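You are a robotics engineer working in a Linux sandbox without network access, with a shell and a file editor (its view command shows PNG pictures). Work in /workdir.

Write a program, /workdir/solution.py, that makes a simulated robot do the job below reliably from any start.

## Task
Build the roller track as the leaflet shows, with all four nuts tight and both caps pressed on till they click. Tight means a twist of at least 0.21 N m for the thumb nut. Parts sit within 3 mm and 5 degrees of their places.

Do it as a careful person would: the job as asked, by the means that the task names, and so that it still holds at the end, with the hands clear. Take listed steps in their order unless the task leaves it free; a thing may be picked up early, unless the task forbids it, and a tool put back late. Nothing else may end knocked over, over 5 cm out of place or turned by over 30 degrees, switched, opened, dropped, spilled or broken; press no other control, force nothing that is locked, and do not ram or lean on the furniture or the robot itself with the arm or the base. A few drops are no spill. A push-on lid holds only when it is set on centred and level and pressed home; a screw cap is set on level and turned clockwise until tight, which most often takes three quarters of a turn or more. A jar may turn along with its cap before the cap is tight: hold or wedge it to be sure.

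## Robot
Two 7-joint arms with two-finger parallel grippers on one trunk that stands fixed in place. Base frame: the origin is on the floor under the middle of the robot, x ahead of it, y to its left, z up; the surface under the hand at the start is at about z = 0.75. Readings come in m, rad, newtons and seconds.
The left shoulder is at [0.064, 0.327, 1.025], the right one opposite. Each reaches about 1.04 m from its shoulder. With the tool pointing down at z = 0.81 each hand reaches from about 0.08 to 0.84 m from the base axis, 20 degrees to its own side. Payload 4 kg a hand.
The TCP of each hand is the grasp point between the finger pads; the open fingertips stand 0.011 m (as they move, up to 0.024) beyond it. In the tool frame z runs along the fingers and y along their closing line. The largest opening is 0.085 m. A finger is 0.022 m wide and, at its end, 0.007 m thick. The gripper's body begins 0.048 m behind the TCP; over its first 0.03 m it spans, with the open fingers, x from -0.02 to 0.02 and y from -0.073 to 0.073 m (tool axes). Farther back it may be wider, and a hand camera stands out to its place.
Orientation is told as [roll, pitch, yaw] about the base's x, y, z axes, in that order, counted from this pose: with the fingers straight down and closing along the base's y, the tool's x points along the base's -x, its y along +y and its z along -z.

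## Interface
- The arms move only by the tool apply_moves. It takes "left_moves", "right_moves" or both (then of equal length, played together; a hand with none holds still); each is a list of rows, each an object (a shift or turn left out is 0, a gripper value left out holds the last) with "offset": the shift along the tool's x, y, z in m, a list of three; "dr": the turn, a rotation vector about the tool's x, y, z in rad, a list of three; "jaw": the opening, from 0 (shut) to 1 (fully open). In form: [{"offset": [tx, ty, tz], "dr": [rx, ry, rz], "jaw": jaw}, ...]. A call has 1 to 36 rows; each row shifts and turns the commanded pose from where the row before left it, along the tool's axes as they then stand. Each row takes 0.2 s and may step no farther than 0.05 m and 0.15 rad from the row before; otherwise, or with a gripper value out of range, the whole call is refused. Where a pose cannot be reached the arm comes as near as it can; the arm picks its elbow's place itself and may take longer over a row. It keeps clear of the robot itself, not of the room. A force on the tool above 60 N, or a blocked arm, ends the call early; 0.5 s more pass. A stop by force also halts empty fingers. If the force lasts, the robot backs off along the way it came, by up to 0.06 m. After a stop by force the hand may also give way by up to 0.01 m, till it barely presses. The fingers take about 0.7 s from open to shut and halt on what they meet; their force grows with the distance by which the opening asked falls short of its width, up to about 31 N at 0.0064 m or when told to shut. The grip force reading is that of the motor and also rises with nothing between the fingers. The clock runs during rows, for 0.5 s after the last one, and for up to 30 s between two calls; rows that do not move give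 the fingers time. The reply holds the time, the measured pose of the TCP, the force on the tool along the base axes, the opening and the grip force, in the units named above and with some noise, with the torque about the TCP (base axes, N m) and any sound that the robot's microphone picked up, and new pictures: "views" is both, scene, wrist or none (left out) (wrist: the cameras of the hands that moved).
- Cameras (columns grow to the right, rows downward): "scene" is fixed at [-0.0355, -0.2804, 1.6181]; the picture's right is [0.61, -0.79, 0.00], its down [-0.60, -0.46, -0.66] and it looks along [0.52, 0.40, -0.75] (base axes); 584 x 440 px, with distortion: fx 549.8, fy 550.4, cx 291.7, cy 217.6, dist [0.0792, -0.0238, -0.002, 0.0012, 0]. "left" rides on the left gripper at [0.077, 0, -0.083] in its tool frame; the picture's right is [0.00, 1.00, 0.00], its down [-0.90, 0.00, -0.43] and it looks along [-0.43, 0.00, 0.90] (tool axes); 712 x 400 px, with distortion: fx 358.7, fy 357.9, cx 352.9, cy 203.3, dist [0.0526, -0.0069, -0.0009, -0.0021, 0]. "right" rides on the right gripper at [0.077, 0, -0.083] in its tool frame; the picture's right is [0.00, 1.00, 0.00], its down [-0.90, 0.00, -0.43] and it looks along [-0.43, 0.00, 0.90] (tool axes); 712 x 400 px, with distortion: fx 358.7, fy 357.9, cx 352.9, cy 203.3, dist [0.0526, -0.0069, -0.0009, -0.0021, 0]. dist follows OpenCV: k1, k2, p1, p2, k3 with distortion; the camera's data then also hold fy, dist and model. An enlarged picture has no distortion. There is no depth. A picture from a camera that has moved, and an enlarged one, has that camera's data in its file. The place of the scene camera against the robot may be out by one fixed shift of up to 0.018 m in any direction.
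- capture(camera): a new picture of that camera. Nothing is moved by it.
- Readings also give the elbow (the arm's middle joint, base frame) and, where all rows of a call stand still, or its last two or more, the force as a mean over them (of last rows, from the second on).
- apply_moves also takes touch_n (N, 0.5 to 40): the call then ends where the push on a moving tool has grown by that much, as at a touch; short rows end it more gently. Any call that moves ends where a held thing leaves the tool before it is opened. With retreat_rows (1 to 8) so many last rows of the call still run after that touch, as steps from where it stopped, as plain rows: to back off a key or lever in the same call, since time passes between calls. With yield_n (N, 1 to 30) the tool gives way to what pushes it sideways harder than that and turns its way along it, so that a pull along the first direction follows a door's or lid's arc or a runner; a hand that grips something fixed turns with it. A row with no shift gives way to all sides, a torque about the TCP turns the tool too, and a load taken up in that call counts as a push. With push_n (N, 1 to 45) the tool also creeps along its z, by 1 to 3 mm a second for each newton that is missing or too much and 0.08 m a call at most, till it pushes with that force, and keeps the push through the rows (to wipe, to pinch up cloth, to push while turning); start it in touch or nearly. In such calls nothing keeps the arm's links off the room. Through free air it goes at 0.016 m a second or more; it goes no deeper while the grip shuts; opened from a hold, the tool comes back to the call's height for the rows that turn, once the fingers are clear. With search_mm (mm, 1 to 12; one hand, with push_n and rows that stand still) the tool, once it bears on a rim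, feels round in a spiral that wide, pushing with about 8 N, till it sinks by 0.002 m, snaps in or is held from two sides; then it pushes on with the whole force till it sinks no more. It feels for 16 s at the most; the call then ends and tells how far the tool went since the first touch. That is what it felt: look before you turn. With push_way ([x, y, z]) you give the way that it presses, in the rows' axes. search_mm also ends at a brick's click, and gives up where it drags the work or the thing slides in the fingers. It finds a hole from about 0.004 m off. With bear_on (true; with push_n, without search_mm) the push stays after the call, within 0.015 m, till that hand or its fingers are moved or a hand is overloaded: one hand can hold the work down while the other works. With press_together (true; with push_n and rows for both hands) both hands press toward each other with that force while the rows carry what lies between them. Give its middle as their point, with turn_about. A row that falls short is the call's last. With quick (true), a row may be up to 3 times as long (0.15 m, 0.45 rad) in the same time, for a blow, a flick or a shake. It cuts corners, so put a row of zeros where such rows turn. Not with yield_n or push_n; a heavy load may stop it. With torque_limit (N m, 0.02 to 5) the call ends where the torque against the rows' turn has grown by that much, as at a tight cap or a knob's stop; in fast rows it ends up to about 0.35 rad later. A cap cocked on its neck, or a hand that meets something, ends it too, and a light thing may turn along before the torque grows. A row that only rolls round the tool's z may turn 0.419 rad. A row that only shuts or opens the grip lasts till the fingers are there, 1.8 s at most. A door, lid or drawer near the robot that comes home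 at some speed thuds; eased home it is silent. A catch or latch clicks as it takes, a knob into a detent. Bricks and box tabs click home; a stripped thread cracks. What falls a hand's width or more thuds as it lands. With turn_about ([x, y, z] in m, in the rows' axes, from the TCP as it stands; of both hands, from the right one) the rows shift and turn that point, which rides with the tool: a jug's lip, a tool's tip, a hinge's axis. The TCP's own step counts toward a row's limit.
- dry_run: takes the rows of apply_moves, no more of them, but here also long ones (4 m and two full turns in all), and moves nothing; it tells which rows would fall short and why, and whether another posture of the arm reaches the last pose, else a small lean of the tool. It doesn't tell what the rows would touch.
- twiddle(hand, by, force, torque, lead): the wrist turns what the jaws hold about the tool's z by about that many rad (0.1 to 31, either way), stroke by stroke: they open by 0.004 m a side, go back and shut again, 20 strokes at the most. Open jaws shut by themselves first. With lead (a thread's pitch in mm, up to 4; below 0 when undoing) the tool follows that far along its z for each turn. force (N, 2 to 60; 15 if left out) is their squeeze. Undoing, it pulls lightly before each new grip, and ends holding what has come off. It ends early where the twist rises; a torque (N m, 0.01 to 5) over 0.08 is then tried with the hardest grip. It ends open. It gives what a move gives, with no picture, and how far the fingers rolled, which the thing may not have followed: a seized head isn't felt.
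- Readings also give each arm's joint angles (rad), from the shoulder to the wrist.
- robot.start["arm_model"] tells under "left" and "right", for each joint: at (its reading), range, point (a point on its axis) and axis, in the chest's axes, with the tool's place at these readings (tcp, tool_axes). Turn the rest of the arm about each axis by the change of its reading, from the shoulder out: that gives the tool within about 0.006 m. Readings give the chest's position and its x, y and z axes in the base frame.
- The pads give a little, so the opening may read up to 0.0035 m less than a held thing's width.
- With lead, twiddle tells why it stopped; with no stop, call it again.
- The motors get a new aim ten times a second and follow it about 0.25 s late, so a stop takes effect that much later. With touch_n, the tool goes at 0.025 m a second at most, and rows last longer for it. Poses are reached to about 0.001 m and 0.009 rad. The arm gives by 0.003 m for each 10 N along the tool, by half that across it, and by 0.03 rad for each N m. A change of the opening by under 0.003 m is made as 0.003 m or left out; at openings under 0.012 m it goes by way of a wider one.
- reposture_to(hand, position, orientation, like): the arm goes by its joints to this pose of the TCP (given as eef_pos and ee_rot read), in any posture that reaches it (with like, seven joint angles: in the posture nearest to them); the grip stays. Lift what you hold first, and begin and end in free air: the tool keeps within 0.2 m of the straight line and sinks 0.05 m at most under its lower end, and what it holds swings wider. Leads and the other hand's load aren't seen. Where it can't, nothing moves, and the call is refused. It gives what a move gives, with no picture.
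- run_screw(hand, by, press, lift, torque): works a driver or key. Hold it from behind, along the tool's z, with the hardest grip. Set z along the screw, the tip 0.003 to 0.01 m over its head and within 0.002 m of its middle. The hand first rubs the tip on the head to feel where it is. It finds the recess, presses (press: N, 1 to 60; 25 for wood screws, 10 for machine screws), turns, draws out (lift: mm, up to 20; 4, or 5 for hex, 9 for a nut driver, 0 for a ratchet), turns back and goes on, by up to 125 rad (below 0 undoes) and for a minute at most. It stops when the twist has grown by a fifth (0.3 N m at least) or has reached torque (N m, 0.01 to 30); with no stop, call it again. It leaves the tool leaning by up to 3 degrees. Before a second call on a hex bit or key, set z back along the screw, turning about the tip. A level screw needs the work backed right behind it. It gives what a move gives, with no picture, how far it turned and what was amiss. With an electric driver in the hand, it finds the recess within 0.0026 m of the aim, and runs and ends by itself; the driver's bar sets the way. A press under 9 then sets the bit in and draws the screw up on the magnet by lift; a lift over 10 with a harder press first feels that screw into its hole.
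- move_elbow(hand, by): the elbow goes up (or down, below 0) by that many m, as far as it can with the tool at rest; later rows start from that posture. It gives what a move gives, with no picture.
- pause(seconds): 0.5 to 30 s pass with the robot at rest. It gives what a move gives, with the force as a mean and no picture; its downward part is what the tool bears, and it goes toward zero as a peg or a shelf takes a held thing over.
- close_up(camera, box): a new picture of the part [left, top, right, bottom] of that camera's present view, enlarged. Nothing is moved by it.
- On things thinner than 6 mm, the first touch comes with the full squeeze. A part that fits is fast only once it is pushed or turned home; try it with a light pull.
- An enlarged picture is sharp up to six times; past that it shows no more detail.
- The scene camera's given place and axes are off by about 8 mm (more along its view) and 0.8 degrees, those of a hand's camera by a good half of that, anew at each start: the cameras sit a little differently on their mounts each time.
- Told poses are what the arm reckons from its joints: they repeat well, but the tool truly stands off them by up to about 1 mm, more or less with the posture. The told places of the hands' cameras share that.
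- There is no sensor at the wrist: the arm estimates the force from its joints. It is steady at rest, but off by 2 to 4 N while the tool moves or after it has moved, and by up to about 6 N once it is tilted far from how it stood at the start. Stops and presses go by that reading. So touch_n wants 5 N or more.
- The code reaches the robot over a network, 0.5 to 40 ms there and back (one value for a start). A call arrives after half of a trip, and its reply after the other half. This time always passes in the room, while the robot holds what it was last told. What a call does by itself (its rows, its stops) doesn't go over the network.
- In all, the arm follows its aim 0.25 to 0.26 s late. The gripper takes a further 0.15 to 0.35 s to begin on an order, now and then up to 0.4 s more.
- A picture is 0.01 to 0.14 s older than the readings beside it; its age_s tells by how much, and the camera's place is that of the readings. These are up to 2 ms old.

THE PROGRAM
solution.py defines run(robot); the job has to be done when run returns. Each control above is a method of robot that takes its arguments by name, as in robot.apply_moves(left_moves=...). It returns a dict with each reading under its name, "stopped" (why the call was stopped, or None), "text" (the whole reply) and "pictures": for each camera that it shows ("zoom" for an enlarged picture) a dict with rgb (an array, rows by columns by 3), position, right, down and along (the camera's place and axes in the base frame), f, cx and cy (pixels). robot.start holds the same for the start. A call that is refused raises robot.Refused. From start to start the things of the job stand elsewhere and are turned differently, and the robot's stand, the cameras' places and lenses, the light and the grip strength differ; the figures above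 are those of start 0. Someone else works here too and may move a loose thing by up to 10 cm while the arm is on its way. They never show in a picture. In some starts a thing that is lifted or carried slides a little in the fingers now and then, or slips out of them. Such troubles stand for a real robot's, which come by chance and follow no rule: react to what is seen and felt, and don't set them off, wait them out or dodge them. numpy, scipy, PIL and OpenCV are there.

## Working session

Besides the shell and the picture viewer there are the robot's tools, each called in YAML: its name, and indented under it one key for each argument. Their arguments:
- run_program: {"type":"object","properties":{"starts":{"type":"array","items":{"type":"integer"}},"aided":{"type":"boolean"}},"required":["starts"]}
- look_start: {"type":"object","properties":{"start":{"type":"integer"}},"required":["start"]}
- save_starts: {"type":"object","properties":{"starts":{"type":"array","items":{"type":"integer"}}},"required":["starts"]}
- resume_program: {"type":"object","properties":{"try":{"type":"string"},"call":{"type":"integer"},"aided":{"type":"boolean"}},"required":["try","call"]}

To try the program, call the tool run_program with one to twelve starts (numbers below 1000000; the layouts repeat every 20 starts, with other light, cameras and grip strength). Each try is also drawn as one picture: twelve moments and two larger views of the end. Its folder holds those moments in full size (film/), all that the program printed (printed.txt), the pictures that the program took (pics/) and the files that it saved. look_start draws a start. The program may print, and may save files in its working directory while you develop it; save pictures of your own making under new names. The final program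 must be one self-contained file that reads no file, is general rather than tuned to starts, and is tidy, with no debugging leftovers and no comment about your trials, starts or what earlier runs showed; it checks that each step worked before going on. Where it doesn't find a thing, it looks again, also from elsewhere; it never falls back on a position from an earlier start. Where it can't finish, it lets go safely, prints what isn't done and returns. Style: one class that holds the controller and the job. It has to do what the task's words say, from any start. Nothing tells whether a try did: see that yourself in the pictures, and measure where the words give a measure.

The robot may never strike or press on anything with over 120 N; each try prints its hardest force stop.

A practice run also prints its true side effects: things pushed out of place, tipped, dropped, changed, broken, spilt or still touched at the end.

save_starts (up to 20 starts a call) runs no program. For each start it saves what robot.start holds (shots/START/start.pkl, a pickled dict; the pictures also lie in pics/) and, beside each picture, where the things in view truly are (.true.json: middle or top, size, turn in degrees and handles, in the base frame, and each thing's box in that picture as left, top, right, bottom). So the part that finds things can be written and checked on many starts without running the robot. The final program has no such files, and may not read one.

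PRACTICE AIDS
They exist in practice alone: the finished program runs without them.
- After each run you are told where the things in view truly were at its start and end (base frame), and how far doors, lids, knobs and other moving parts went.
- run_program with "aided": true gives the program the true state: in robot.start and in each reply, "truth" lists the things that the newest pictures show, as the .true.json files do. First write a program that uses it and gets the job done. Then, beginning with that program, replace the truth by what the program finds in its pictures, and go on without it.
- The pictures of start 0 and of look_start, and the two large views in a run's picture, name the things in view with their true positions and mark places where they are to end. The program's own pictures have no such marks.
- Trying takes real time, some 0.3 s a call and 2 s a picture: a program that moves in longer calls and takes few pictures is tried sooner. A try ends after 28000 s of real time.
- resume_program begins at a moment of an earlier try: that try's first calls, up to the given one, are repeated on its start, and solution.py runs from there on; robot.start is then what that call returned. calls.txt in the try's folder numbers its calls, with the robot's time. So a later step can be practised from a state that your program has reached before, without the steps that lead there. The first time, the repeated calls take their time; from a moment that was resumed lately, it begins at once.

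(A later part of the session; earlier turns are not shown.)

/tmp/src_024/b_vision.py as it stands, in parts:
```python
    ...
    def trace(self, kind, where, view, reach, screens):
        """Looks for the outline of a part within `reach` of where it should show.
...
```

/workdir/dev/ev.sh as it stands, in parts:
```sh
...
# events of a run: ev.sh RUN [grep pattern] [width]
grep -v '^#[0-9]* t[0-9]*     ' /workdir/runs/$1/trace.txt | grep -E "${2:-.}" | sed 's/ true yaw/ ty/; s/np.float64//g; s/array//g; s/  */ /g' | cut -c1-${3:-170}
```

run_program:
  starts: [139,1039,1059,1079,1099,1018,1000,1002,1007,1013,1015,1016]

```text
start 139: the program ran to its end; ended at 400 s after 201 calls; force stops 0; side effects: none; picture: runs/026_start139/film.png
truly, at the start (base frame, m): track frame middle [0.61, 0.075, 0.797], turned -90.0 degrees; steel roller middle [0.42, 0.375, 0.774], turned 0.0 degrees; steel roller middle [0.474, 0.375, 0.774], turned 0.0 degrees; steel roller middle [0.528, 0.375, 0.774], turned 0.0 degrees; steel roller middle [0.582, 0.375, 0.774], turned 0.0 degrees; steel roller middle [0.636, 0.375, 0.774], turned 0.0 degrees; steel roller middle [0.69, 0.375, 0.774], turned 0.0 degrees; guide rail middle [0.47, 0.08, 0.765], turned -90.0 degrees; guide rail middle [0.418, 0.08, 0.765], turned -90.0 degrees; end stop middle [0.524, -0.174, 0.773], turned 91.0 degrees; thumb nut middle [0.755, -0.031, 0.758], turned -67.0 degrees; thumb nut middle [0.445, -0.308, 0.766], turned -151.0 degrees; peg cap middle [0.692, -0.201, 0.766], turned -120.0 degrees; thumb nut middle [0.455, -0.12, 0.766], turned -24.0 degrees; thumb nut middle [0.395, -0.168, 0.766], turned 101.0 degrees; peg cap middle [0.593, -0.351, 0.758], turned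 -1.0 degrees
truly, at the end (base frame, m): track frame middle [0.608, 0.074, 0.797], turned -91.0 degrees; steel roller middle [0.42, 0.375, 0.774], turned 0.0 degrees; steel roller middle [0.474, 0.375, 0.774], turned 0.0 degrees; steel roller middle [0.528, 0.375, 0.774], turned 0.0 degrees; steel roller middle [0.582, 0.375, 0.774], turned 0.0 degrees; steel roller middle [0.636, 0.375, 0.774], turned 0.0 degrees; steel roller middle [0.69, 0.375, 0.774], turned 0.0 degrees; guide rail middle [0.47, 0.08, 0.765], turned -90.0 degrees; guide rail middle [0.418, 0.08, 0.765], turned -90.0 degrees; end stop middle [0.524, -0.174, 0.773], turned 91.0 degrees; thumb nut middle [0.755, -0.031, 0.758], turned -67.0 degrees; thumb nut middle [0.445, -0.308, 0.766], turned -151.0 degrees; peg cap middle [0.562, -0.079, 0.836], turned 154.0 degrees; thumb nut middle [0.455, -0.12, 0.766], turned -24.0 degrees; thumb nut middle [0.395, -0.168, 0.766], turned 101.0 degrees; peg cap middle [0.652, -0.08, 0.836], turned 128.0 degrees
243 the cap is not where it was
Not done: 6 of 6 rollers.
Not done: 2 of 2 guide rails.
Not done: 4 of 4 thumb nuts.
Not done: 1 of 1 end stops.
sim 400.1 real 607 calls 201

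start 1039: the program ran to its end; ended at 1310 s after 558 calls; force stops 0; side effects: none; picture: runs/026_start1039/film.png
truly, at the start (base frame, m): track frame middle [0.61, 0.075, 0.797], turned -90.0 degrees; steel roller middle [0.42, 0.375, 0.774], turned 0.0 degrees; steel roller middle [0.474, 0.375, 0.774], turned 0.0 degrees; steel roller middle [0.528, 0.375, 0.774], turned 0.0 degrees; steel roller middle [0.582, 0.375, 0.774], turned 0.0 degrees; steel roller middle [0.636, 0.375, 0.774], turned 0.0 degrees; steel roller middle [0.69, 0.375, 0.774], turned 0.0 degrees; guide rail middle [0.47, 0.08, 0.765], turned -90.0 degrees; guide rail middle [0.418, 0.08, 0.765], turned -90.0 degrees; end stop middle [0.524, -0.174, 0.773], turned 91.0 degrees; thumb nut middle [0.755, -0.031, 0.758], turned -67.0 degrees; thumb nut middle [0.445, -0.308, 0.766], turned -151.0 degrees; peg cap middle [0.692, -0.201, 0.766], turned -120.0 degrees; thumb nut middle [0.455, -0.12, 0.766], turned -24.0 degrees; thumb nut middle [0.395, -0.168, 0.766], turned 101.0 degrees; peg cap middle [0.593, -0.351, 0.758], turned -1.0 degrees
truly, at the end (base frame, m): track frame middle [0.61, 0.075, 0.797], turned -90.0 degrees; steel roller middle [0.42, 0.375, 0.774], turned 0.0 degrees; steel roller middle [0.474, 0.375, 0.774], turned 0.0 degrees; steel roller middle [0.528, 0.375, 0.774], turned 0.0 degrees; steel roller middle [0.582, 0.375, 0.774], turned 0.0 degrees; steel roller middle [0.636, 0.375, 0.774], turned 0.0 degrees; steel roller middle [0.69, 0.375, 0.774], turned 0.0 degrees; guide rail middle [0.47, 0.08, 0.765], turned -90.0 degrees; guide rail middle [0.418, 0.08, 0.765], turned -90.0 degrees; end stop middle [0.524, -0.174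, 0.773], turned 91.0 degrees; thumb nut middle [0.755, -0.031, 0.758], turned -67.0 degrees; thumb nut middle [0.445, -0.308, 0.766], turned -151.0 degrees; peg cap middle [0.565, -0.078, 0.838], turned 145.0 degrees; thumb nut middle [0.455, -0.12, 0.766], turned -24.0 degrees; thumb nut middle [0.395, -0.168, 0.766], turned 101.0 degrees; peg cap middle [0.638, -0.248, 0.766], turned -173.0 degrees
truly, parts that move: flat cup carton second long base flap turns from 90 (shut) to 0 (open) degrees: 0 at the start, 0 to 0 on the way, 0 at the end
278 the cap is not where it was
432 the cap looks different each time
568 the cap looks different each time
705 the cap looks different each time
848 the right hand did not get where it was going (stopped in row 32 (
964 the right hand did not get where it was going (None)
1056 the right hand did not get where it was going (stopped in row 5 (
1148 the right hand did not get where it was going (stopped in row 32 
1290 the right hand did not get where it was going (None)
Not done: 6 of 6 rollers.
Not done: 2 of 2 guide rails.
Not done: 4 of 4 thumb nuts.
Not done: 1 of 1 end stops.
Not done: 2 of 2 caps.
sim 1309.7 real 1702 calls 558

start 1059: the program ran to its end; ended at 349 s after 186 calls; force stops 0; side effects: none; picture: runs/026_start1059/film.png
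truly, at the start (base frame, m): track frame middle [0.61, 0.075, 0.797], turned -90.0 degrees; steel roller middle [0.42, 0.375, 0.774], turned 0.0 degrees; steel roller middle [0.474, 0.375, 0.774], turned 0.0 degrees; steel roller middle [0.528, 0.375, 0.774], turned 0.0 degrees; steel roller middle [0.582, 0.375, 0.774], turned 0.0 degrees; steel roller middle [0.636, 0.375, 0.774], turned 0.0 degrees; steel roller middle [0.69, 0.375, 0.774], turned 0.0 degrees; guide rail middle [0.47, 0.08, 0.765], turned -90.0 degrees; guide rail middle [0.418, 0.08, 0.765], turned -90.0 degrees; end stop middle [0.524, -0.174, 0.773], turned 91.0 degrees; thumb nut middle [0.755, -0.031, 0.758], turned -67.0 degrees; thumb nut middle [0.445, -0.308, 0.766], turned -151.0 degrees; peg cap middle [0.692, -0.201, 0.766], turned -120.0 degrees; thumb nut middle [0.455, -0.12, 0.766], turned -24.0 degrees; thumb nut middle [0.395, -0.168, 0.766], turned 101.0 degrees; peg cap middle [0.593, -0.351, 0.758], turned -1.0 degrees
truly, at the end (base frame, m): track frame middle [0.609, 0.074, 0.797], turned -90.0 degrees; steel roller middle [0.42, 0.375, 0.774], turned 0.0 degrees; steel roller middle [0.474, 0.375, 0.774], turned 0.0 degrees; steel roller middle [0.528, 0.375, 0.774], turned 0.0 degrees; steel roller middle [0.582, 0.375, 0.774], turned 0.0 degrees; steel roller middle [0.636, 0.375, 0.774], turned 0.0 degrees; steel roller middle [0.69, 0.375, 0.774], turned 0.0 degrees; guide rail middle [0.47, 0.08, 0.765], turned -90.0 degrees; guide rail middle [0.418, 0.08, 0.765], turned -90.0 degrees; end stop middle [0.524, -0.174, 0.773], turned 91.0 degrees; thumb nut middle [0.755, -0.031, 0.758], turned -67.0 degrees; peg cap middle [0.563, -0.079, 0.836], turned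 143.0 degrees; thumb nut middle [0.455, -0.12, 0.766], turned -24.0 degrees; thumb nut middle [0.395, -0.168, 0.766], turned 101.0 degrees; peg cap middle [0.653, -0.08, 0.836], turned 84.0 degrees
203 the cap is not where it was
Not done: 6 of 6 rollers.
Not done: 2 of 2 guide rails.
Not done: 4 of 4 thumb nuts.
Not done: 1 of 1 end stops.
sim 349.4 real 518 calls 186

start 1079: the program ran to its end; ended at 389 s after 198 calls; force stops 0; side effects: none; picture: runs/026_start1079/film.png
truly, at the start (base frame, m): track frame middle [0.61, 0.075, 0.797], turned -90.0 degrees; steel roller middle [0.42, 0.375, 0.774], turned 0.0 degrees; steel roller middle [0.474, 0.375, 0.774], turned 0.0 degrees; steel roller middle [0.528, 0.375, 0.774], turned 0.0 degrees; steel roller middle [0.582, 0.375, 0.774], turned 0.0 degrees; steel roller middle [0.636, 0.375, 0.774], turned 0.0 degrees; steel roller middle [0.69, 0.375, 0.774], turned 0.0 degrees; guide rail middle [0.47, 0.08, 0.765], turned -90.0 degrees; guide rail middle [0.418, 0.08, 0.765], turned -90.0 degrees; end stop middle [0.524, -0.174, 0.773], turned 91.0 degrees; thumb nut middle [0.755, -0.031, 0.758], turned -67.0 degrees; thumb nut middle [0.445, -0.308, 0.766], turned -151.0 degrees; peg cap middle [0.692, -0.201, 0.766], turned -120.0 degrees; thumb nut middle [0.455, -0.12, 0.766], turned -24.0 degrees; thumb nut middle [0.395, -0.168, 0.766], turned 101.0 degrees; peg cap middle [0.593, -0.351, 0.758], turned -1.0 degrees
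truly, at the end (base frame, m): track frame middle [0.61, 0.075, 0.797], turned -90.0 degrees; steel roller middle [0.42, 0.375, 0.774], turned 0.0 degrees; steel roller middle [0.474, 0.375, 0.774], turned 0.0 degrees; steel roller middle [0.528, 0.375, 0.774], turned 0.0 degrees; steel roller middle [0.582, 0.375, 0.774], turned 0.0 degrees; steel roller middle [0.636, 0.375, 0.774], turned 0.0 degrees; steel roller middle [0.69, 0.375, 0.774], turned 0.0 degrees; guide rail middle [0.47, 0.08, 0.765], turned -90.0 degrees; guide rail middle [0.418, 0.08, 0.765], turned -90.0 degrees; end stop middle [0.524, -0.174, 0.773], turned 91.0 degrees; thumb nut middle [0.755, -0.031, 0.758], turned -67.0 degrees; peg cap middle [0.565, -0.078, 0.836], turned 140.0 degrees; thumb nut middle [0.455, -0.12, 0.766], turned -24.0 degrees; thumb nut middle [0.395, -0.168, 0.766], turned 101.0 degrees; peg cap middle [0.655, -0.078, 0.836], turned 17.0 degrees
truly, parts that move: flat cup carton first short base flap turns from 90 (shut) to 0 (open) degrees: 0.1 at the start, 0.1 to 0.1 on the way, 0.1 at the end; flat cup carton second long base flap turns from 90 (shut) to 0 (open) degrees: 0 at the start, 0 to 0 on the way, 0 at the end; used tissue carton first long base flap turns from 90 (shut) to 0 (open) degrees: -9.8 at the start, -9.8 to -9.8 on the way, -9.8 at the end; flat sock carton first long base flap turns from 90 (shut) to 0 (open) degrees: 0 at the start, 0 to 0 on the way, 0 at the end
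205 the cap is not where it was
Not done: 6 of 6 rollers.
Not done: 2 of 2 guide rails.
Not done: 4 of 4 thumb nuts.
Not done: 1 of 1 end stops.
sim 389.1 real 592 calls 198

start 1099: the program ran to its end; ended at 309 s after 155 calls; force stops 0; side effects: none; picture: runs/026_start1099/film.png
truly, at the start (base frame, m): track frame middle [0.61, 0.075, 0.797], turned -90.0 degrees; steel roller middle [0.42, 0.375, 0.774], turned 0.0 degrees; steel roller middle [0.474, 0.375, 0.774], turned 0.0 degrees; steel roller middle [0.528, 0.375, 0.774], turned 0.0 degrees; steel roller middle [0.582, 0.375, 0.774], turned 0.0 degrees; steel roller middle [0.636, 0.375, 0.774], turned 0.0 degrees; steel roller middle [0.69, 0.375, 0.774], turned 0.0 degrees; guide rail middle [0.47, 0.08, 0.765], turned -90.0 degrees; guide rail middle [0.418, 0.08, 0.765], turned -90.0 degrees; end stop middle [0.524, -0.174, 0.773], turned 91.0 degrees; thumb nut middle [0.755, -0.031, 0.758], turned -67.0 degrees; thumb nut middle [0.445, -0.308, 0.766], turned -151.0 degrees; peg cap middle [0.692, -0.201, 0.766], turned -120.0 degrees; thumb nut middle [0.455, -0.12, 0.766], turned -24.0 degrees; thumb nut middle [0.395, -0.168, 0.766], turned 101.0 degrees; peg cap middle [0.593, -0.351, 0.758], turned -1.0 degrees
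truly, at the end (base frame, m): track frame middle [0.61, 0.075, 0.797], turned -90.0 degrees; steel roller middle [0.42, 0.375, 0.774], turned 0.0 degrees; steel roller middle [0.474, 0.375, 0.774], turned 0.0 degrees; steel roller middle [0.528, 0.375, 0.774], turned 0.0 degrees; steel roller middle [0.582, 0.375, 0.774], turned 0.0 degrees; steel roller middle [0.636, 0.375, 0.774], turned 0.0 degrees; steel roller middle [0.69, 0.375, 0.774], turned 0.0 degrees; guide rail middle [0.47, 0.08, 0.765], turned -90.0 degrees; guide rail middle [0.418, 0.08, 0.765], turned -90.0 degrees; end stop middle [0.524, -0.174, 0.773], turned 91.0 degrees; thumb nut middle [0.755, -0.031, 0.758], turned -67.0 degrees; thumb nut middle [0.445, -0.308, 0.766], turned -151.0 degrees; peg cap middle [0.565, -0.078, 0.836], turned 155.0 degrees; thumb nut middle [0.455, -0.12, 0.766], turned -24.0 degrees; peg cap middle [0.655, -0.078, 0.836], turned -84.0 degrees
truly, parts that move: flat cup carton first short base flap turns from 90 (shut) to 0 (open) degrees: 0.1 at the start, 0.1 to 0.1 on the way, 0.1 at the end; flat cup carton second long base flap turns from 90 (shut) to 0 (open) degrees: 0 at the start, 0 to 0 on the way, 0 at the end
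Not done: 6 of 6 rollers.
Not done: 2 of 2 guide rails.
Not done: 4 of 4 thumb nuts.
Not done: 1 of 1 end stops.
sim 308.8 real 470 calls 155

start 1018: the program ran to its end; ended at 1203 s after 615 calls; force stops 0; side effects: none; picture: runs/026_start1018/film.png
truly, at the start (base frame, m): track frame middle [0.61, 0.075, 0.797], turned -90.0 degrees; steel roller middle [0.42, 0.375, 0.774], turned 0.0 degrees; steel roller middle [0.474, 0.375, 0.774], turned 0.0 degrees; steel roller middle [0.528, 0.375, 0.774], turned 0.0 degrees; steel roller middle [0.582, 0.375, 0.774], turned 0.0 degrees; steel roller middle [0.636, 0.375, 0.774], turned 0.0 degrees; steel roller middle [0.69, 0.375, 0.774], turned 0.0 degrees; guide rail middle [0.47, 0.08, 0.765], turned -90.0 degrees; guide rail middle [0.418, 0.08, 0.765], turned -90.0 degrees; end stop middle [0.692, -0.152, 0.773], turned -85.0 degrees; thumb nut middle [0.673, -0.205, 0.766], turned -5.0 degrees; thumb nut middle [0.43, -0.292, 0.766], turned 160.0 degrees; peg cap middle [0.745, -0.069, 0.758], turned 144.0 degrees; thumb nut middle [0.729, -0.217, 0.759], turned 26.0 degrees; thumb nut middle [0.729, -0.286, 0.759], turned -10.0 degrees; peg cap middle [0.412, -0.338, 0.758], turned -97.0 degrees
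truly, at the end (base frame, m): 
539 the cap is not where it was
608 the cap is not where it was
735 no loose cap is in sight
776 no loose cap is in sight
856 the cap is not where it was
896 no loose cap is in sight
952 no loose cap is in sight
1006 no loose cap is in sight
1058 no loose cap is in sight
1118 no loose cap is in sight
1175 no loose cap is in sight
Not done: 6 of 6 rollers.
Not done: 2 of 2 guide rails.
Not done: 3 of 4 thumb nuts.
Not done: 1 of 1 end stops.
Not done: 2 of 2 caps.
sim 1203.4 real 1437 calls 615

start 1000: the program ran to its end; ended at 876 s after 458 calls; force stops 0; side effects: none; picture: runs/026_start1000/film.png
truly, at the start (base frame, m): track frame middle [0.51, 0.125, 0.797], turned -90.0 degrees; steel roller middle [0.32, 0.425, 0.774], turned 0.0 degrees; steel roller middle [0.374, 0.425, 0.774], turned 0.0 degrees; steel roller middle [0.428, 0.425, 0.774], turned 0.0 degrees; steel roller middle [0.482, 0.425, 0.774], turned 0.0 degrees; steel roller middle [0.536, 0.425, 0.774], turned 0.0 degrees; steel roller middle [0.59, 0.425, 0.774], turned 0.0 degrees; guide rail middle [0.37, 0.13, 0.765], turned -90.0 degrees; guide rail middle [0.318, 0.13, 0.765], turned -90.0 degrees; end stop middle [0.378, -0.102, 0.773], turned -101.0 degrees; thumb nut middle [0.363, -0.17, 0.766], turned 109.0 degrees; thumb nut middle [0.626, -0.27, 0.762], turned -45.0 degrees; peg cap middle [0.657, -0.069, 0.758], turned 140.0 degrees; thumb nut middle [0.579, -0.155, 0.766], turned 29.0 degrees; thumb nut middle [0.506, -0.291, 0.758], turned 33.0 degrees; peg cap middle [0.551, -0.252, 0.766], turned 159.0 degrees
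truly, at the end (base frame, m): track frame middle [0.51, 0.127, 0.797], turned -90.0 degrees; steel roller middle [0.32, 0.427, 0.774], turned 0.0 degrees; steel roller middle [0.374, 0.427, 0.774], turned 0.0 degrees; steel roller middle [0.428, 0.427, 0.774], turned 0.0 degrees; steel roller middle [0.482, 0.427, 0.774], turned 0.0 degrees; steel roller middle [0.536, 0.427, 0.774], turned 0.0 degrees; steel roller middle [0.59, 0.427, 0.774], turned 0.0 degrees; guide rail middle [0.37, 0.132, 0.765], turned -90.0 degrees; guide rail middle [0.318, 0.132, 0.765], turned -90.0 degrees; end stop middle [0.378, -0.1, 0.773], turned -101.0 degrees; thumb nut middle [0.425, 0.042, 0.826], turned -153.0 degrees; thumb nut middle [0.626, -0.269, 0.762], turned -47.0 degrees; peg cap middle [0.655, 0.086, 0.758], turned 96.0 degrees; thumb nut middle [0.639, -0.182, 0.758], turned -64.0 degrees; thumb nut middle [0.506, -0.291, 0.758], turned 33.0 degrees; peg cap middle [0.551, -0.25, 0.766], turned 159.0 degrees
truly, parts that move: flat cup carton second long base flap turns from 90 (shut) to 0 (open) degrees: 0 at the start, 0 to 0 on the way, 0 at the end; flat cup carton first short base flap turns from 90 (shut) to 0 (open) degrees: 0.1 at the start, 0.1 to 0.1 on the way, 0.1 at the end
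426 the cap is not where it was
490 the cap is not where it was
552 the cap is not where it was
618 the cap is not where it was
681 the cap is not where it was
741 the cap is not where it was
804 the cap is not where it was
866 the cap is not where it was
Not done: 6 of 6 rollers.
Not done: 2 of 2 guide rails.
Not done: 3 of 4 thumb nuts.
Not done: 1 of 1 end stops.
Not done: 2 of 2 caps.
sim 876.4 real 1141 calls 458

start 1002: the program ran to its end; ended at 1430 s after 695 calls; force stops 0; side effects: none; picture: runs/026_start1002/film.png
truly, at the start (base frame, m): track frame middle [0.71, -0.025, 0.797], turned -90.0 degrees; steel roller middle [0.52, 0.275, 0.774], turned 0.0 degrees; steel roller middle [0.574, 0.275, 0.774], turned 0.0 degrees; steel roller middle [0.628, 0.275, 0.774], turned 0.0 degrees; steel roller middle [0.682, 0.275, 0.774], turned 0.0 degrees; steel roller middle [0.736, 0.275, 0.774], turned 0.0 degrees; steel roller middle [0.79, 0.275, 0.774], turned 0.0 degrees; guide rail middle [0.57, -0.02, 0.765], turned -90.0 degrees; guide rail middle [0.518, -0.02, 0.765], turned -90.0 degrees; end stop middle [0.685, -0.248, 0.773], turned -90.0 degrees; thumb nut middle [0.585, -0.252, 0.766], turned 115.0 degrees; thumb nut middle [0.69, -0.36, 0.766], turned -49.0 degrees; peg cap middle [0.702, -0.288, 0.766], turned -146.0 degrees; thumb nut middle [0.858, -0.209, 0.758], turned -102.0 degrees; thumb nut middle [0.765, -0.439, 0.758], turned -4.0 degrees; peg cap middle [0.688, -0.432, 0.758], turned 7.0 degrees
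truly, at the end (base frame, m): 
377 the fingers did not close on the cap as they should
584 the cap is not where it was
657 the cap is not where it was
876 the cap is not in its seat
976 no loose cap is in sight
1013 no loose cap is in sight
1071 no loose cap is in sight
1129 there is no way to grip the cap as it lies
1194 there is no way to grip the cap as it lies
1259 there is no way to grip the cap as it lies
1325 there is no way to grip the cap as it lies
1392 there is no way to grip the cap as it lies
Not done: 6 of 6 rollers.
Not done: 2 of 2 guide rails.
Not done: 3 of 4 thumb nuts.
Not done: 1 of 1 end stops.
Not done: 2 of 2 caps.
sim 1429.9 real 1885 calls 695

start 1007: the program ran to its end; ended at 1948 s after 830 calls; force stops 0; side effects: none; picture: runs/026_start1007/film.png
truly, at the start (base frame, m): track frame middle [0.51, 0.025, 0.797], turned -90.0 degrees; steel roller middle [0.32, 0.325, 0.774], turned 0.0 degrees; steel roller middle [0.374, 0.325, 0.774], turned 0.0 degrees; steel roller middle [0.428, 0.325, 0.774], turned 0.0 degrees; steel roller middle [0.482, 0.325, 0.774], turned 0.0 degrees; steel roller middle [0.536, 0.325, 0.774], turned 0.0 degrees; steel roller middle [0.59, 0.325, 0.774], turned 0.0 degrees; guide rail middle [0.37, 0.03, 0.765], turned -90.0 degrees; guide rail middle [0.318, 0.03, 0.765], turned -90.0 degrees; end stop middle [0.481, -0.167, 0.773], turned 88.0 degrees; thumb nut middle [0.429, -0.28, 0.766], turned -117.0 degrees; thumb nut middle [0.282, -0.158, 0.761], turned 122.0 degrees; peg cap middle [0.657, -0.207, 0.758], turned -79.0 degrees; thumb nut middle [0.656, -0.139, 0.758], turned 10.0 degrees; thumb nut middle [0.314, -0.359, 0.766], turned -75.0 degrees;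 peg cap middle [0.441, -0.366, 0.766], turned 123.0 degrees
truly, at the end (base frame, m): track frame middle [0.511, 0.025, 0.797], turned -90.0 degrees; steel roller middle [0.32, 0.325, 0.774], turned 0.0 degrees; steel roller middle [0.374, 0.325, 0.774], turned 0.0 degrees; steel roller middle [0.428, 0.325, 0.774], turned 0.0 degrees; steel roller middle [0.482, 0.325, 0.774], turned 0.0 degrees; steel roller middle [0.536, 0.325, 0.774], turned 0.0 degrees; steel roller middle [0.59, 0.325, 0.774], turned 0.0 degrees; guide rail middle [0.371, 0.03, 0.765], turned -90.0 degrees; guide rail middle [0.319, 0.03, 0.765], turned -90.0 degrees; end stop middle [0.482, -0.167, 0.773], turned 88.0 degrees; thumb nut middle [0.43, -0.28, 0.766], turned -117.0 degrees; thumb nut middle [0.426, -0.06, 0.826], turned -128.0 degrees; peg cap middle [0.466, -0.128, 0.838], turned 37.0 degrees; thumb nut middle [0.771, -0.029, 0.758], turned -72.0 degrees; thumb nut middle [0.315, -0.359, 0.766], turned -74.0 degrees; peg cap middle [0.412, -0.447, 0.759], turned -97.0 degrees
789 the cap does not go into its seat
938 the cap does not go into its seat
1100 the cap does not go into its seat
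1256 the cap does not go into its seat
1405 the cap does not go into its seat
1550 the cap does not go into its seat
1629 the cap is not where it was
1769 the cap does not go into its seat
1926 the cap does not go into its seat
Not done: 6 of 6 rollers.
Not done: 2 of 2 guide rails.
Not done: 3 of 4 thumb nuts.
Not done: 1 of 1 end stops.
Not done: 2 of 2 caps.
sim 1948.5 real 2976 calls 830

start 1013: the program ran to its end; ended at 735 s after 359 calls; force stops 0; side effects: none; picture: runs/026_start1013/film.png
truly, at the start (base frame, m): track frame middle [0.56, 0.025, 0.797], turned -90.0 degrees; steel roller middle [0.37, 0.325, 0.774], turned 0.0 degrees; steel roller middle [0.424, 0.325, 0.774], turned 0.0 degrees; steel roller middle [0.478, 0.325, 0.774], turned 0.0 degrees; steel roller middle [0.532, 0.325, 0.774], turned 0.0 degrees; steel roller middle [0.586, 0.325, 0.774], turned 0.0 degrees; steel roller middle [0.64, 0.325, 0.774], turned 0.0 degrees; guide rail middle [0.42, 0.03, 0.765], turned -90.0 degrees; guide rail middle [0.368, 0.03, 0.765], turned -90.0 degrees; end stop middle [0.691, -0.25, 0.765], turned 176.0 degrees; thumb nut middle [0.455, -0.218, 0.766], turned 174.0 degrees; thumb nut middle [0.353, -0.276, 0.766], turned -136.0 degrees; peg cap middle [0.415, -0.205, 0.766], turned 78.0 degrees; thumb nut middle [0.539, -0.233, 0.766], turned 148.0 degrees; thumb nut middle [0.434, -0.391, 0.758], turned -125.0 degrees; peg cap middle [0.356, -0.359, 0.766], turned 39.0 degrees
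truly, at the end (base frame, m): track frame middle [0.56, 0.025, 0.797], turned -90.0 degrees; steel roller middle [0.37, 0.325, 0.774], turned 0.0 degrees; steel roller middle [0.424, 0.325, 0.774], turned 0.0 degrees; steel roller middle [0.478, 0.325, 0.774], turned 0.0 degrees; steel roller middle [0.532, 0.325, 0.774], turned 0.0 degrees; steel roller middle [0.586, 0.325, 0.774], turned 0.0 degrees; steel roller middle [0.64, 0.325, 0.774], turned 0.0 degrees; guide rail middle [0.42, 0.03, 0.765], turned -90.0 degrees; guide rail middle [0.368, 0.03, 0.765], turned -90.0 degrees; end stop middle [0.691, -0.25, 0.765], turned 176.0 degrees; thumb nut middle [0.474, -0.06, 0.826], turned 147.0 degrees; peg cap middle [0.514, -0.128, 0.836], turned -106.0 degrees; thumb nut middle [0.584, -0.263, 0.771], turned -70.0 degrees; thumb nut middle [0.434, -0.391, 0.758], turned -125.0 degrees; peg cap middle [0.604, -0.128, 0.836], turned 99.0 degrees; marker pen middle [0.655, 0.525, 0.759], turned 7.0 degrees
Not done: 6 of 6 rollers.
Not done: 2 of 2 guide rails.
Not done: 3 of 4 thumb nuts.
Not done: 1 of 1 end stops.
sim 734.7 real 994 calls 359

start 1015: the program ran to its end; ended at 1085 s after 513 calls; force stops 0; side effects: none; picture: runs/026_start1015/film.png
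truly, at the start (base frame, m): track frame middle [0.61, -0.025, 0.797], turned -90.0 degrees; steel roller middle [0.42, 0.275, 0.774], turned 0.0 degrees; steel roller middle [0.474, 0.275, 0.774], turned 0.0 degrees; steel roller middle [0.528, 0.275, 0.774], turned 0.0 degrees; steel roller middle [0.582, 0.275, 0.774], turned 0.0 degrees; steel roller middle [0.636, 0.275, 0.774], turned 0.0 degrees; steel roller middle [0.69, 0.275, 0.774], turned 0.0 degrees; guide rail middle [0.47, -0.02, 0.765], turned -90.0 degrees; guide rail middle [0.417, -0.011, 0.765], turned -90.0 degrees; end stop middle [0.719, -0.342, 0.773], turned 151.0 degrees; thumb nut middle [0.607, -0.266, 0.766], turned -142.0 degrees; thumb nut middle [0.404, -0.284, 0.766], turned 162.0 degrees; peg cap middle [0.659, -0.217, 0.766], turned -16.0 degrees; thumb nut middle [0.758, -0.244, 0.758], turned 101.0 degrees; thumb nut middle [0.445, -0.411, 0.766], turned -99.0 degrees; peg cap middle [0.577, -0.382, 0.766], turned 100.0 degrees
truly, at the end (base frame, m): track frame middle [0.61, -0.026, 0.797], turned -90.0 degrees; steel roller middle [0.42, 0.275, 0.774], turned 0.0 degrees; steel roller middle [0.474, 0.275, 0.774], turned 0.0 degrees; steel roller middle [0.528, 0.275, 0.774], turned 0.0 degrees; steel roller middle [0.582, 0.275, 0.774], turned 0.0 degrees; steel roller middle [0.636, 0.275, 0.774], turned 0.0 degrees; steel roller middle [0.69, 0.275, 0.774], turned 0.0 degrees; guide rail middle [0.47, -0.02, 0.765], turned -90.0 degrees; guide rail middle [0.417, -0.011, 0.765], turned -90.0 degrees; end stop middle [0.719, -0.342, 0.773], turned 151.0 degrees; thumb nut middle [0.639, -0.214, 0.771], turned -89.0 degrees; thumb nut middle [0.404, -0.284, 0.766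], turned 162.0 degrees; peg cap middle [0.564, -0.178, 0.836], turned -165.0 degrees; thumb nut middle [0.524, -0.11, 0.826], turned 81.0 degrees; thumb nut middle [0.445, -0.411, 0.766], turned -99.0 degrees; peg cap middle [0.654, -0.179, 0.836], turned -136.0 degrees
574 the cap is not where it was
796 the fingers did not close on the cap as they should
934 the left hand did not get where it was going (stopped in row 30 (l
Not done: 6 of 6 rollers.
Not done: 2 of 2 guide rails.
Not done: 3 of 4 thumb nuts.
Not done: 1 of 1 end stops.
sim 1084.5 real 1443 calls 513

start 1016: the program ran to its end; ended at 1313 s after 622 calls; force stops 0; side effects: none; picture: runs/026_start1016/film.png
truly, at the start (base frame, m): track frame middle [0.614, -0.008, 0.797], turned -90.0 degrees; steel roller middle [0.425, 0.293, 0.774], turned 0.0 degrees; steel roller middle [0.479, 0.293, 0.774], turned 0.0 degrees; steel roller middle [0.533, 0.292, 0.774], turned 0.0 degrees; steel roller middle [0.587, 0.292, 0.774], turned 0.0 degrees; steel roller middle [0.641, 0.292, 0.774], turned 0.0 degrees; steel roller middle [0.695, 0.292, 0.774], turned 0.0 degrees; guide rail middle [0.474, -0.002, 0.765], turned -90.0 degrees; guide rail middle [0.422, -0.002, 0.765], turned -90.0 degrees; end stop middle [0.589, -0.231, 0.773], turned -90.0 degrees; thumb nut middle [0.66, -0.288, 0.766], turned 180.0 degrees; thumb nut middle [0.556, -0.381, 0.766], turned -73.0 degrees; peg cap middle [0.581, -0.293, 0.766], turned 88.0 degrees; thumb nut middle [0.461, -0.252, 0.766], turned 172.0 degrees; thumb nut middle [0.406, -0.336, 0.766], turned 95.0 degrees; peg cap middle [0.428, -0.438, 0.758], turned 172.0 degrees
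truly, at the end (base frame, m): track frame middle [0.614, -0.008, 0.797], turned -90.0 degrees; steel roller middle [0.425, 0.293, 0.774], turned 0.0 degrees; steel roller middle [0.479, 0.293, 0.774], turned 0.0 degrees; steel roller middle [0.533, 0.293, 0.774], turned 0.0 degrees; steel roller middle [0.587, 0.292, 0.774], turned 0.0 degrees; steel roller middle [0.641, 0.292, 0.774], turned 0.0 degrees; steel roller middle [0.695, 0.292, 0.774], turned 0.0 degrees; guide rail middle [0.474, -0.002, 0.765], turned -90.0 degrees; guide rail middle [0.422, -0.002, 0.765], turned -90.0 degrees; end stop middle [0.589, -0.231, 0.773], turned -90.0 degrees; thumb nut middle [0.529, -0.092, 0.826], turned 161.0 degrees; thumb nut middle [0.556, -0.38, 0.766], turned -73.0 degrees; peg cap middle [0.568, -0.16, 0.836], turned -16.0 degrees; thumb nut middle [0.451, -0.331, 0.766], turned 175.0 degrees; thumb nut middle [0.406, -0.336, 0.766], turned 95.0 degrees; peg cap middle [0.658, -0.161, 0.836], turned -119.0 degrees
223 the fingers did not close on the thumb nut as they should
569 the cap is not where it was
682 the cap looks different each time
947 the cap does not go into its seat
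1074 the cap is not where it was
Not done: 6 of 6 rollers.
Not done: 2 of 2 guide rails.
Not done: 3 of 4 thumb nuts.
Not done: 1 of 1 end stops.
sim 1312.9 real 1697 calls 622
```

```bash
cd /workdir; cat > dev/evc.sh <<'E'
#!/bin/bash
# condensed events: evc.sh RUN [from] [to]
grep -v '^#[0-9]* t[0-9]*     ' /workdir/runs/$1/trace.txt | grep -E "identify|TROUBLE|loose|inhand|confirm|plandrag|plan [a-z ]* (\{\}|\{'final': False, 'slant.*\}) [0-9.]*s \(" | sed -E "s/\{'final.*\}/aside/; s/np.float64//g; s/array//g; s/ x\[.*//; s/  */ /g; s/'//g; s/[()]//g; s/ [0-9.]+s / /" | awk -v a=${2:-0} -v b=${3:-99999} '{n=substr($1,2)+0} n>=a && n<=b' | uniq | cut -c1-150
E
chmod +x dev/evc.sh; dev/evc.sh 026_start1039 80 330
```

```text
#82 t149 confirm True sup 0.89 [-0.1 -0.4 0.1] cap [ 0.5664 -0.0781 0.8401] z[-0. -0. 1.]
#82 t149 plan cap aside right, 11.68, pick, [-47., -29., -27.], place, [120., -43., -25.], grip, [-1.5, -0. , 26.8], 0.011
#85 t161 identify sup 0.87 [0.7 0.83 0.79 0.86] cap [ 0.5948 -0.3511 0.7578] z[ 0. -0. -1.]
#85 t161 plan cap aside right, 12.1, pick, [ 71., -57., 20.], place, [ 60., 26., -15.], grip, [-3.5, -0. , 25.5], 0.011
#89 t179 identify sup 0.85 [0.69 0.7 0.86 0.84] cap [ 0.5941 -0.35 0.7586] z[ 0. -0. -1.]
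#89 t179 plan cap aside right, 11.89, pick, [ 79., -59., 11.], place, [-120., -26., 15.], grip, [-3.5, -0. , 25.5], 0.011
#101 t209 identify sup 0.93 [0.89] cap [ 0.5982 -0.254 0.7678] z[-0.5 -0.86 0. ]
#101 t209 plan cap {} right, 7.48, pick, [-127., 49., -16.], place, [-60., -35., -20.], grip, [-7.1, -0. , 25.9], 0.011
#101 t209 plan cap aside right, 6.19, pick, [ 60., 35., -20.], place, [ 75., -48., 13.], grip, [-1.8, 0. , 25.9], 0.011
#104 t218 identify sup 0.81 [0.8 0.69] cap [ 0.5967 -0.2561 0.765 ] z[-0.53 -0.85 -0. ]
#104 t218 plan cap aside right, 5.01, pick, [-122., 0., -0.], place, [-180., 0., 0.], grip, [ 0., 0., 20.], 0.011
#107 t236 identify sup 0.83 [0.82 0.64 0.79] cap [ 0.5969 -0.2561 0.7649] z[-0.53 -0.85 -0. ]
#107 t236 plan cap aside right, 4.84, pick, [-122., 0., -0.], place, [-180., -0., 0.], grip, [-0., -0., 20.], 0.011
#119 t263 identify sup 0.91 [0.87] cap [ 0.6089 -0.2492 0.7681] z[-1. -0.01 0. ]
#119 t263 plan cap {} left, 4.7, pick, [-179., 0., -50.], place, [ 30., 20., -35.], grip, [-3.1, -0. , 22.5], 0.011
#124 t278 identify sup 0.81 [0.85 0.4 ] cap [ 0.6078 -0.2492 0.7656] z[-1. -0. -0.]
#124 t278 TROUBLE the cap is not where it was
#155 t325 loose [cap, [0.609, -0.249, 0.766], -0.0]
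#155 t325 plan cap {} left, 4.73, pick, [-179., 1., -50.], place, [ 30., 20., -35.], grip, [-4.6, -0. , 23.8], 0.011
#155 t325 plan cap aside right, 8.82, pick, [-179., 0., -0.], place, [-90., -0., 0.], grip, [ 0., 0., 20.], 0.011
#159 t360 identify sup 0.77 [0.62 0.6 0.69 0.88] cap [ 0.6089 -0.2492 0.7676] z[-1. -0.01 0. ]
#159 t360 plan cap {} left, 4.75, pick, [-179., 0., -50.], place, [ 30., 20., -35.], grip, [-3.5, 0. , 22.9], 0.011
#159 t360 plan cap aside left, 4.75, pick, [ 1., 0., -40.], place, [-180., -0., -50.], grip, [-1.6, 0. , 26.1], 0.011
#164 t376 identify sup 0.68 [0.55 0.68 0.67 0.53] cap [ 0.6083 -0.2485 0.7661] z[-1. 0.07 -0. ]
#164 t376 plan cap {} left, 4.69, pick, [176., -4., -50.], place, [ 30., 20., -35.], grip, [-4.6, -0. , 23.8], 0.011
#164 t376 plan cap aside right, 8.83, pick, [176., -0., -0.], place, [-90., -0., 0.], grip, [ 0., 0., 20.], 0.011
#169 t396 identify sup 0.74 [0.7 0.78 0.37 0.8 ] cap [ 0.6082 -0.2489 0.7665] z[-1. 0.03 -0. ]
#169 t396 plan cap {} left, 4.84, pick, [178., -1., -50.], place, [ 30., 20., -35.], grip, [-4.3, -0. , 23.6], 0.011
#169 t396 plan cap aside left, 4.84, pick, [ -2., -1., -40.], place, [-180., -0., -50.], grip, [-0.9, 0. , 26.9], 0.011
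#174 t412 identify sup 0.68 [0.66 0.55 0.68 0.56] cap [ 0.6081 -0.2485 0.7662] z[-1. 0.07 -0. ]
#174 t412 plan cap {} left, 4.68, pick, [176., -3., -50.], place, [ 30., 20., -35.], grip, [-4.5, -0. , 23.7], 0.011
#174 t412 plan cap aside right, 8.83, pick, [176., -0., -0.], place, [-90., -0., -0.], grip, [ 0., 0., 20.], 0.011
#179 t432 identify sup 0.72 [0.58 0.66 0.59 0.78] cap [ 0.6079 -0.2483 0.7664] z[-1. 0.05 -0. ]
#179 t432 TROUBLE the cap looks different each time
#210 t473 loose []
#210 t473 plan cap {} right, 0.25, pick, [-64., 0., -0.], place, [-120., -0., 0.], grip, [ 0., -0., 20.], 0.011
#214 t503 identify sup 0.80 [0.63 0.66 0.66 0.79] cap [ 0.6088 -0.2485 0.7656] z[-1. 0.02 0. ]
#214 t503 plan cap {} left, 4.91, pick, [179., -1., -50.], place, [ 30., 20., -35.], grip, [-5. , -0. , 24.2], 0.011
#214 t503 plan cap aside right, 8.53, pick, [179., 0., 0.], place, [-90., -0., -0.], grip, [ 0., 0., 20.], 0.011
#217 t516 identify sup 0.83 [0.7 0.7 0.58 0.86] cap [ 0.6085 -0.249 0.7672] z[-1. 0. 0.]
#217 t516 plan cap {} left, 4.78, pick, [180., -0., -50.], place, [ 30., 20., -35.], grip, [-3.8, -0. , 23.1], 0.011
#217 t516 plan cap aside left, 4.78, pick, [ -0., -0., -40.], place, [-180., -0., -50.], grip, [-1.4, 0. , 26.4], 0.011
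#222 t532 identify sup 0.72 [0.63 0.72 0.63 0.6 ] cap [ 0.6083 -0.2483 0.7665] z[-1. 0.05 -0. ]
#222 t532 plan cap {} left, 4.66, pick, [177., -3., -50.], place, [ 30., 20., -35.], grip, [-4.3, -0. , 23.6], 0.011
#222 t532 plan cap aside right, 8.84, pick, [177., -0., -0.], place, [-90., -0., -0.], grip, [ 0., -0., 20.], 0.011
#227 t551 identify sup 0.76 [0.62 0.8 0.46 0.8 ] cap [ 0.6083 -0.2487 0.7668] z[-1. 0.03 -0. ]
#227 t551 plan cap {} left, 4.82, pick, [178., -2., -50.], place, [ 30., 20., -35.], grip, [-4.1, 0. , 23.4], 0.011
#227 t551 plan cap aside left, 4.81, pick, [ -2., -1., -40.], place, [-180., -0., -50.], grip, [-1.1, 0. , 26.7], 0.011
#232 t568 identify sup 0.71 [0.73 0.55 0.73 0.56] cap [ 0.6081 -0.2485 0.7665] z[-1. 0.06 -0. ]
#232 t568 TROUBLE the cap looks different each time
#263 t608 loose []
#263 t608 plan cap {} right, 0.26, pick, [-74., 0., -0.], place, [-120., -0., 0.], grip, [ 0., 0., 20.], 0.011
#267 t639 identify sup 0.88 [0.78 0.77 0.68 0.8 ] cap [ 0.6088 -0.2484 0.7662] z[-1. -0.01 0. ]
#267 t639 plan cap {} left, 4.86, pick, [-180., 0., -50.], place, [ 30., 20., -35.], grip, [-4.5, 0. , 23.7], 0.011
#267 t639 plan cap aside right, 8.53, pick, [-180., -0., 0.], place, [-90., -0., 0.], grip, [ 0., -0., 20.], 0.011
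#270 t652 identify sup 0.88 [0.79 0.7 0.64 0.88] cap [ 0.6086 -0.2489 0.7672] z[-1. -0. 0.]
#270 t652 plan cap {} left, 4.78, pick, [-180., 0., -50.], place, [ 30., 20., -35.], grip, [-3.8, -0. , 23.1], 0.011
#270 t652 plan cap aside left, 4.78, pick, [ 0., 0., -40.], place, [-180., -0., -50.], grip, [-1.4, -0. , 26.4], 0.011
#275 t669 identify sup 0.72 [0.64 0.7 0.68 0.55] cap [ 0.6084 -0.2484 0.7665] z[-1. 0.05 -0. ]
#275 t669 plan cap {} left, 4.66, pick, [177., -3., -50.], place, [ 30., 20., -35.], grip, [-4.3, 0. , 23.6], 0.011
#275 t669 plan cap aside right, 8.84, pick, [177., -0., -0.], place, [-90., -0., 0.], grip, [ 0., 0., 20.], 0.011
#280 t689 identify sup 0.74 [0.66 0.81 0.38 0.76] cap [ 0.6085 -0.2489 0.7667] z[-1. 0.02 -0. ]
#280 t689 plan cap {} left, 4.82, pick, [179., -1., -50.], place, [ 30., 20., -35.], grip, [-4.1, -0. , 23.4], 0.011
#280 t689 plan cap aside left, 4.82, pick, [ -1., -1., -40.], place, [-180., -0., -50.], grip, [-1.1, -0. , 26.7], 0.011
#285 t705 identify sup 0.70 [0.74 0.52 0.67 0.59] cap [ 0.6082 -0.2486 0.7663] z[-1. 0.06 -0. ]
#285 t705 TROUBLE the cap looks different each time
#316 t748 loose [cap, [0.609, -0.248, 0.766], -0.0]
#316 t748 plan cap {} left, 4.71, pick, [-177., 2., -50.], place, [ 30., 20., -35.], grip, [-4.4, -0. , 23.6], 0.011
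#316 t748 plan cap aside left, 4.71, pick, [ 3., 2., -40.], place, [-180., -0., -50.], grip, [-0.9, -0. , 27. ], 0.011
#319 t774 identify sup 0.73 [0.65 0.61 0.69 0.67] cap [ 0.6089 -0.2477 0.7659] z[-1. -0.01 -0. ]
#319 t774 plan cap {} left, 4.7, pick, [-179., 1., -50.], place, [ 30., 20., -35.], grip, [-4.7, 0. , 23.9], 0.011
#319 t774 plan cap aside right, 8.84, pick, [-179., 0., -0.], place, [-90., -0., 0.], grip, [ 0., -0., 20.], 0.011
#324 t795 identify sup 0.69 [0.56 0.7 0.53 0.68] cap [ 0.6081 -0.2485 0.7666] z[-1. 0.08 -0. ]
#324 t795 plan cap {} left, 4.84, pick, [176., -4., -50.], place, [ 30., 20., -35.], grip, [-4.3, -0. , 23.5], 0.011
#324 t795 plan cap aside right, 8.55, pick, [176., -0., -0.], place, [-90., -0., -0.], grip, [ 0., 0., 20.], 0.011
```

```bash
cd /workdir; dev/evc.sh 026_start1007 200 560 | grep -v "plan cap {}" | cut -c1-135
```

```text
#217 t447 loose [ nut, [0.771, -0.031, 0.759], -1.0, cap, [0.66, -0.407, 0.76], 0.0]
#221 t478 identify sup 0.77 [0.69 0.69 0.61 0.82] cap [ 0.442 -0.3654 0.7677] z[0. 0. 1.]
#231 t499 TROUBLE INJECTED drop of cap
#262 t542 loose [ nut, [0.771, -0.031, 0.759], -1.0, cap, [0.421, -0.442, 0.762], 0.84]
#266 t574 identify sup 0.82 [0.69 0.72 0.7 0.58] cap [ 0.6604 -0.4086 0.7584] z[ 0.94 0.35 -0. ]
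#266 t574 plan cap aside right, 6.52, pick, [20., 3., -9.], place, [-180., 0., 10.], grip, [-0., -0., 20.], 0.011
#269 t595 identify sup 0.79 [0.65 0.62 0.41 0.82] cap [ 0.6597 -0.4072 0.7583] z[ 0.94 0.34 -0. ]
#269 t595 plan cap aside right, 6.37, pick, [20., 3., -9.], place, [-180., 0., 10.], grip, [ 0., 0., 20.], 0.011
#281 t629 identify sup 0.94 [0.89] cap [ 0.4951 -0.2411 0.7667] z[-1. 0. 0.]
#281 t629 plan cap aside left, 4.85, pick, [ -0., -0., -40.], place, [-180., -0., -50.], grip, [-1.6, -0. , 26.2], 0.011
#286 t645 identify sup 0.90 [0.89 0.79] cap [ 0.4946 -0.2412 0.7657] z[-1. -0.01 -0. ]
#286 t645 plan cap aside left, 4.71, pick, [ 0., 0., -40.], place, [-180., -0., -50.], grip, [-1. , -0. , 26.9], 0.011
#298 t667 identify sup 0.85 [0.81] cap [ 0.5146 -0.2552 0.767 ] z[0. 0. 1.]
#303 t684 identify sup 0.67 [0.66 0.5 ] cap [ 0.5159 -0.2552 0.766 ] z[-0.17 -0. 0.99]
#306 t690 identify sup 0.60 [0.33 0.66 0.65] cap [ 0.5159 -0.2556 0.7659] z[ 0. -0. 1.]
#314 t701 inhand sup [0.63 0.63 0.63 0.63 0.62 0.62 0.27] [ 0.6 1. -0.6] [ 2. 2. -0.] cap [ 0.4665 -0.1292 0.8574] z[ 0. -0.01 1. ]
#322 t713 confirm True sup 0.86 [ 0.4 -0.3 -0. ] cap [ 0.4661 -0.1289 0.8391] z[0. 0. 1.]
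#325 t717 identify sup 0.83 [0.79 0.75 0.75 0.58] cap [ 0.4212 -0.4428 0.7608] z[ 0.71 -0.17 0.68]
#333 t729 inhand sup [0.66 0.63 0.62 0.62 0.64 0.64 0.2 ] [ 0.3 0.5 -0.5] [-0. -0. -0.] cap [ 0.5547 -0.1291 0.8572] z[ 0. -0. 1.]
#338 t749 inhand sup [0.55 0.44 0.56 0.56 0.51 0.61 0.23] [ 0.2 0.1 -0.5] [-0. -1. -0.] cap [ 0.5547 -0.1257 0.9009] z[ 0.01 -0.01 1. ]
#343 t770 inhand sup [0.65 0.63 0.65 0.62 0.7 0.68 0.23] [0.2 0.1 0. ] [-1. -1. -0.] cap [ 0.5516 -0.127 0.8528] z[ 0.01 -0.01 1. ]
#346 t789 TROUBLE the cap does not go into its seat
#383 t838 loose [ nut, [0.772, -0.03, 0.758], -1.0, cap, [0.42, -0.443, 0.762], 0.72]
#387 t864 identify sup 0.81 [0.77 0.77 0.65 0.68] cap [ 0.4199 -0.4436 0.7614] z[ 0.68 -0.21 0.7 ]
#395 t878 inhand sup [0.61 0.54 0.52 0.61 0.62 0.64 0.25] [ 0.2 0.9 -0.3] [-0. -1. -0.] cap [ 0.5562 -0.1276 0.8583] z[-0.01 0. 1. ]
#400 t897 inhand sup [0.63 0.53 0.55 0.55 0.63 0.63 0.2 ] [ 0.1 -0.4 -0.2] [-1. -0. -0.] cap [ 0.5547 -0.1317 0.902 ] z[0. 0. 1.]
#405 t919 inhand sup [0.63 0.57 0.56 0.58 0.65 0.67 0.37] [0.1 0. 0.1] [-1. -0. -0.] cap [ 0.5554 -0.1282 0.8531] z[ 0. -0. 1.]
#408 t938 TROUBLE the cap does not go into its seat
#445 t989 loose [ nut, [0.771, -0.03, 0.76], -1.0, cap, [0.418, -0.444, 0.761], 0.74]
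#449 t1024 identify sup 0.81 [0.79 0.77 0.62 0.61] cap [ 0.4182 -0.4441 0.76 ] z[ 0.67 -0.18 0.72]
#457 t1039 inhand sup [0.63 0.61 0.6 0.6 0.64 0.64 0.25] [ 0.3 0.7 -1.5] [-1. -0. -0.] cap [ 0.5551 -0.1268 0.8587] z[-0. 0. 1.]
#462 t1059 inhand sup [0.49 0.42 0.4 0.49 0.52 0.58 0.16] [-0.1 0.4 0.2] [ 0. -0. 0.] cap [ 0.5542 -0.1269 0.8995] z[ 0.01 -0. 1. ]
#467 t1081 inhand sup [0.62 0.56 0.56 0.53 0.65 0.68 0.36] [ 0.4 -0.3 -0.5] [-2. -1. -0.] cap [ 0.5562 -0.1273 0.8534] z[ 0. -0.01 1. ]
#470 t1100 TROUBLE the cap does not go into its seat
#507 t1152 loose [ nut, [0.771, -0.03, 0.759], -1.0, cap, [0.417, -0.444, 0.762], 0.85]
#511 t1183 identify sup 0.81 [0.74 0.72 0.72 0.69] cap [ 0.4175 -0.4449 0.7602] z[ 0.66 -0.22 0.72]
#519 t1196 inhand sup [0.7 0.7 0.66 0.63 0.63 0.64 0.19] [-0.1 0.6 -1.2] [-0. -1. -0.] cap [ 0.5548 -0.1295 0.857 ] z[ 0. -0. 1.]
#524 t1216 inhand sup [0.64 0.61 0.65 0.61 0.64 0.63 0.38] [ 0.2 0.1 -0. ] [-1. -1. -0.] cap [ 0.5554 -0.1315 0.9009] z[0.01 0. 1. ]
#529 t1237 inhand sup [0.65 0.6 0.64 0.59 0.65 0.65 0.33] [ 0. -0.2 -0. ] [-1. -1. -0.] cap [ 0.5544 -0.1315 0.8533] z[0.01 0. 1. ]
#532 t1256 TROUBLE the cap does not go into its seat
```

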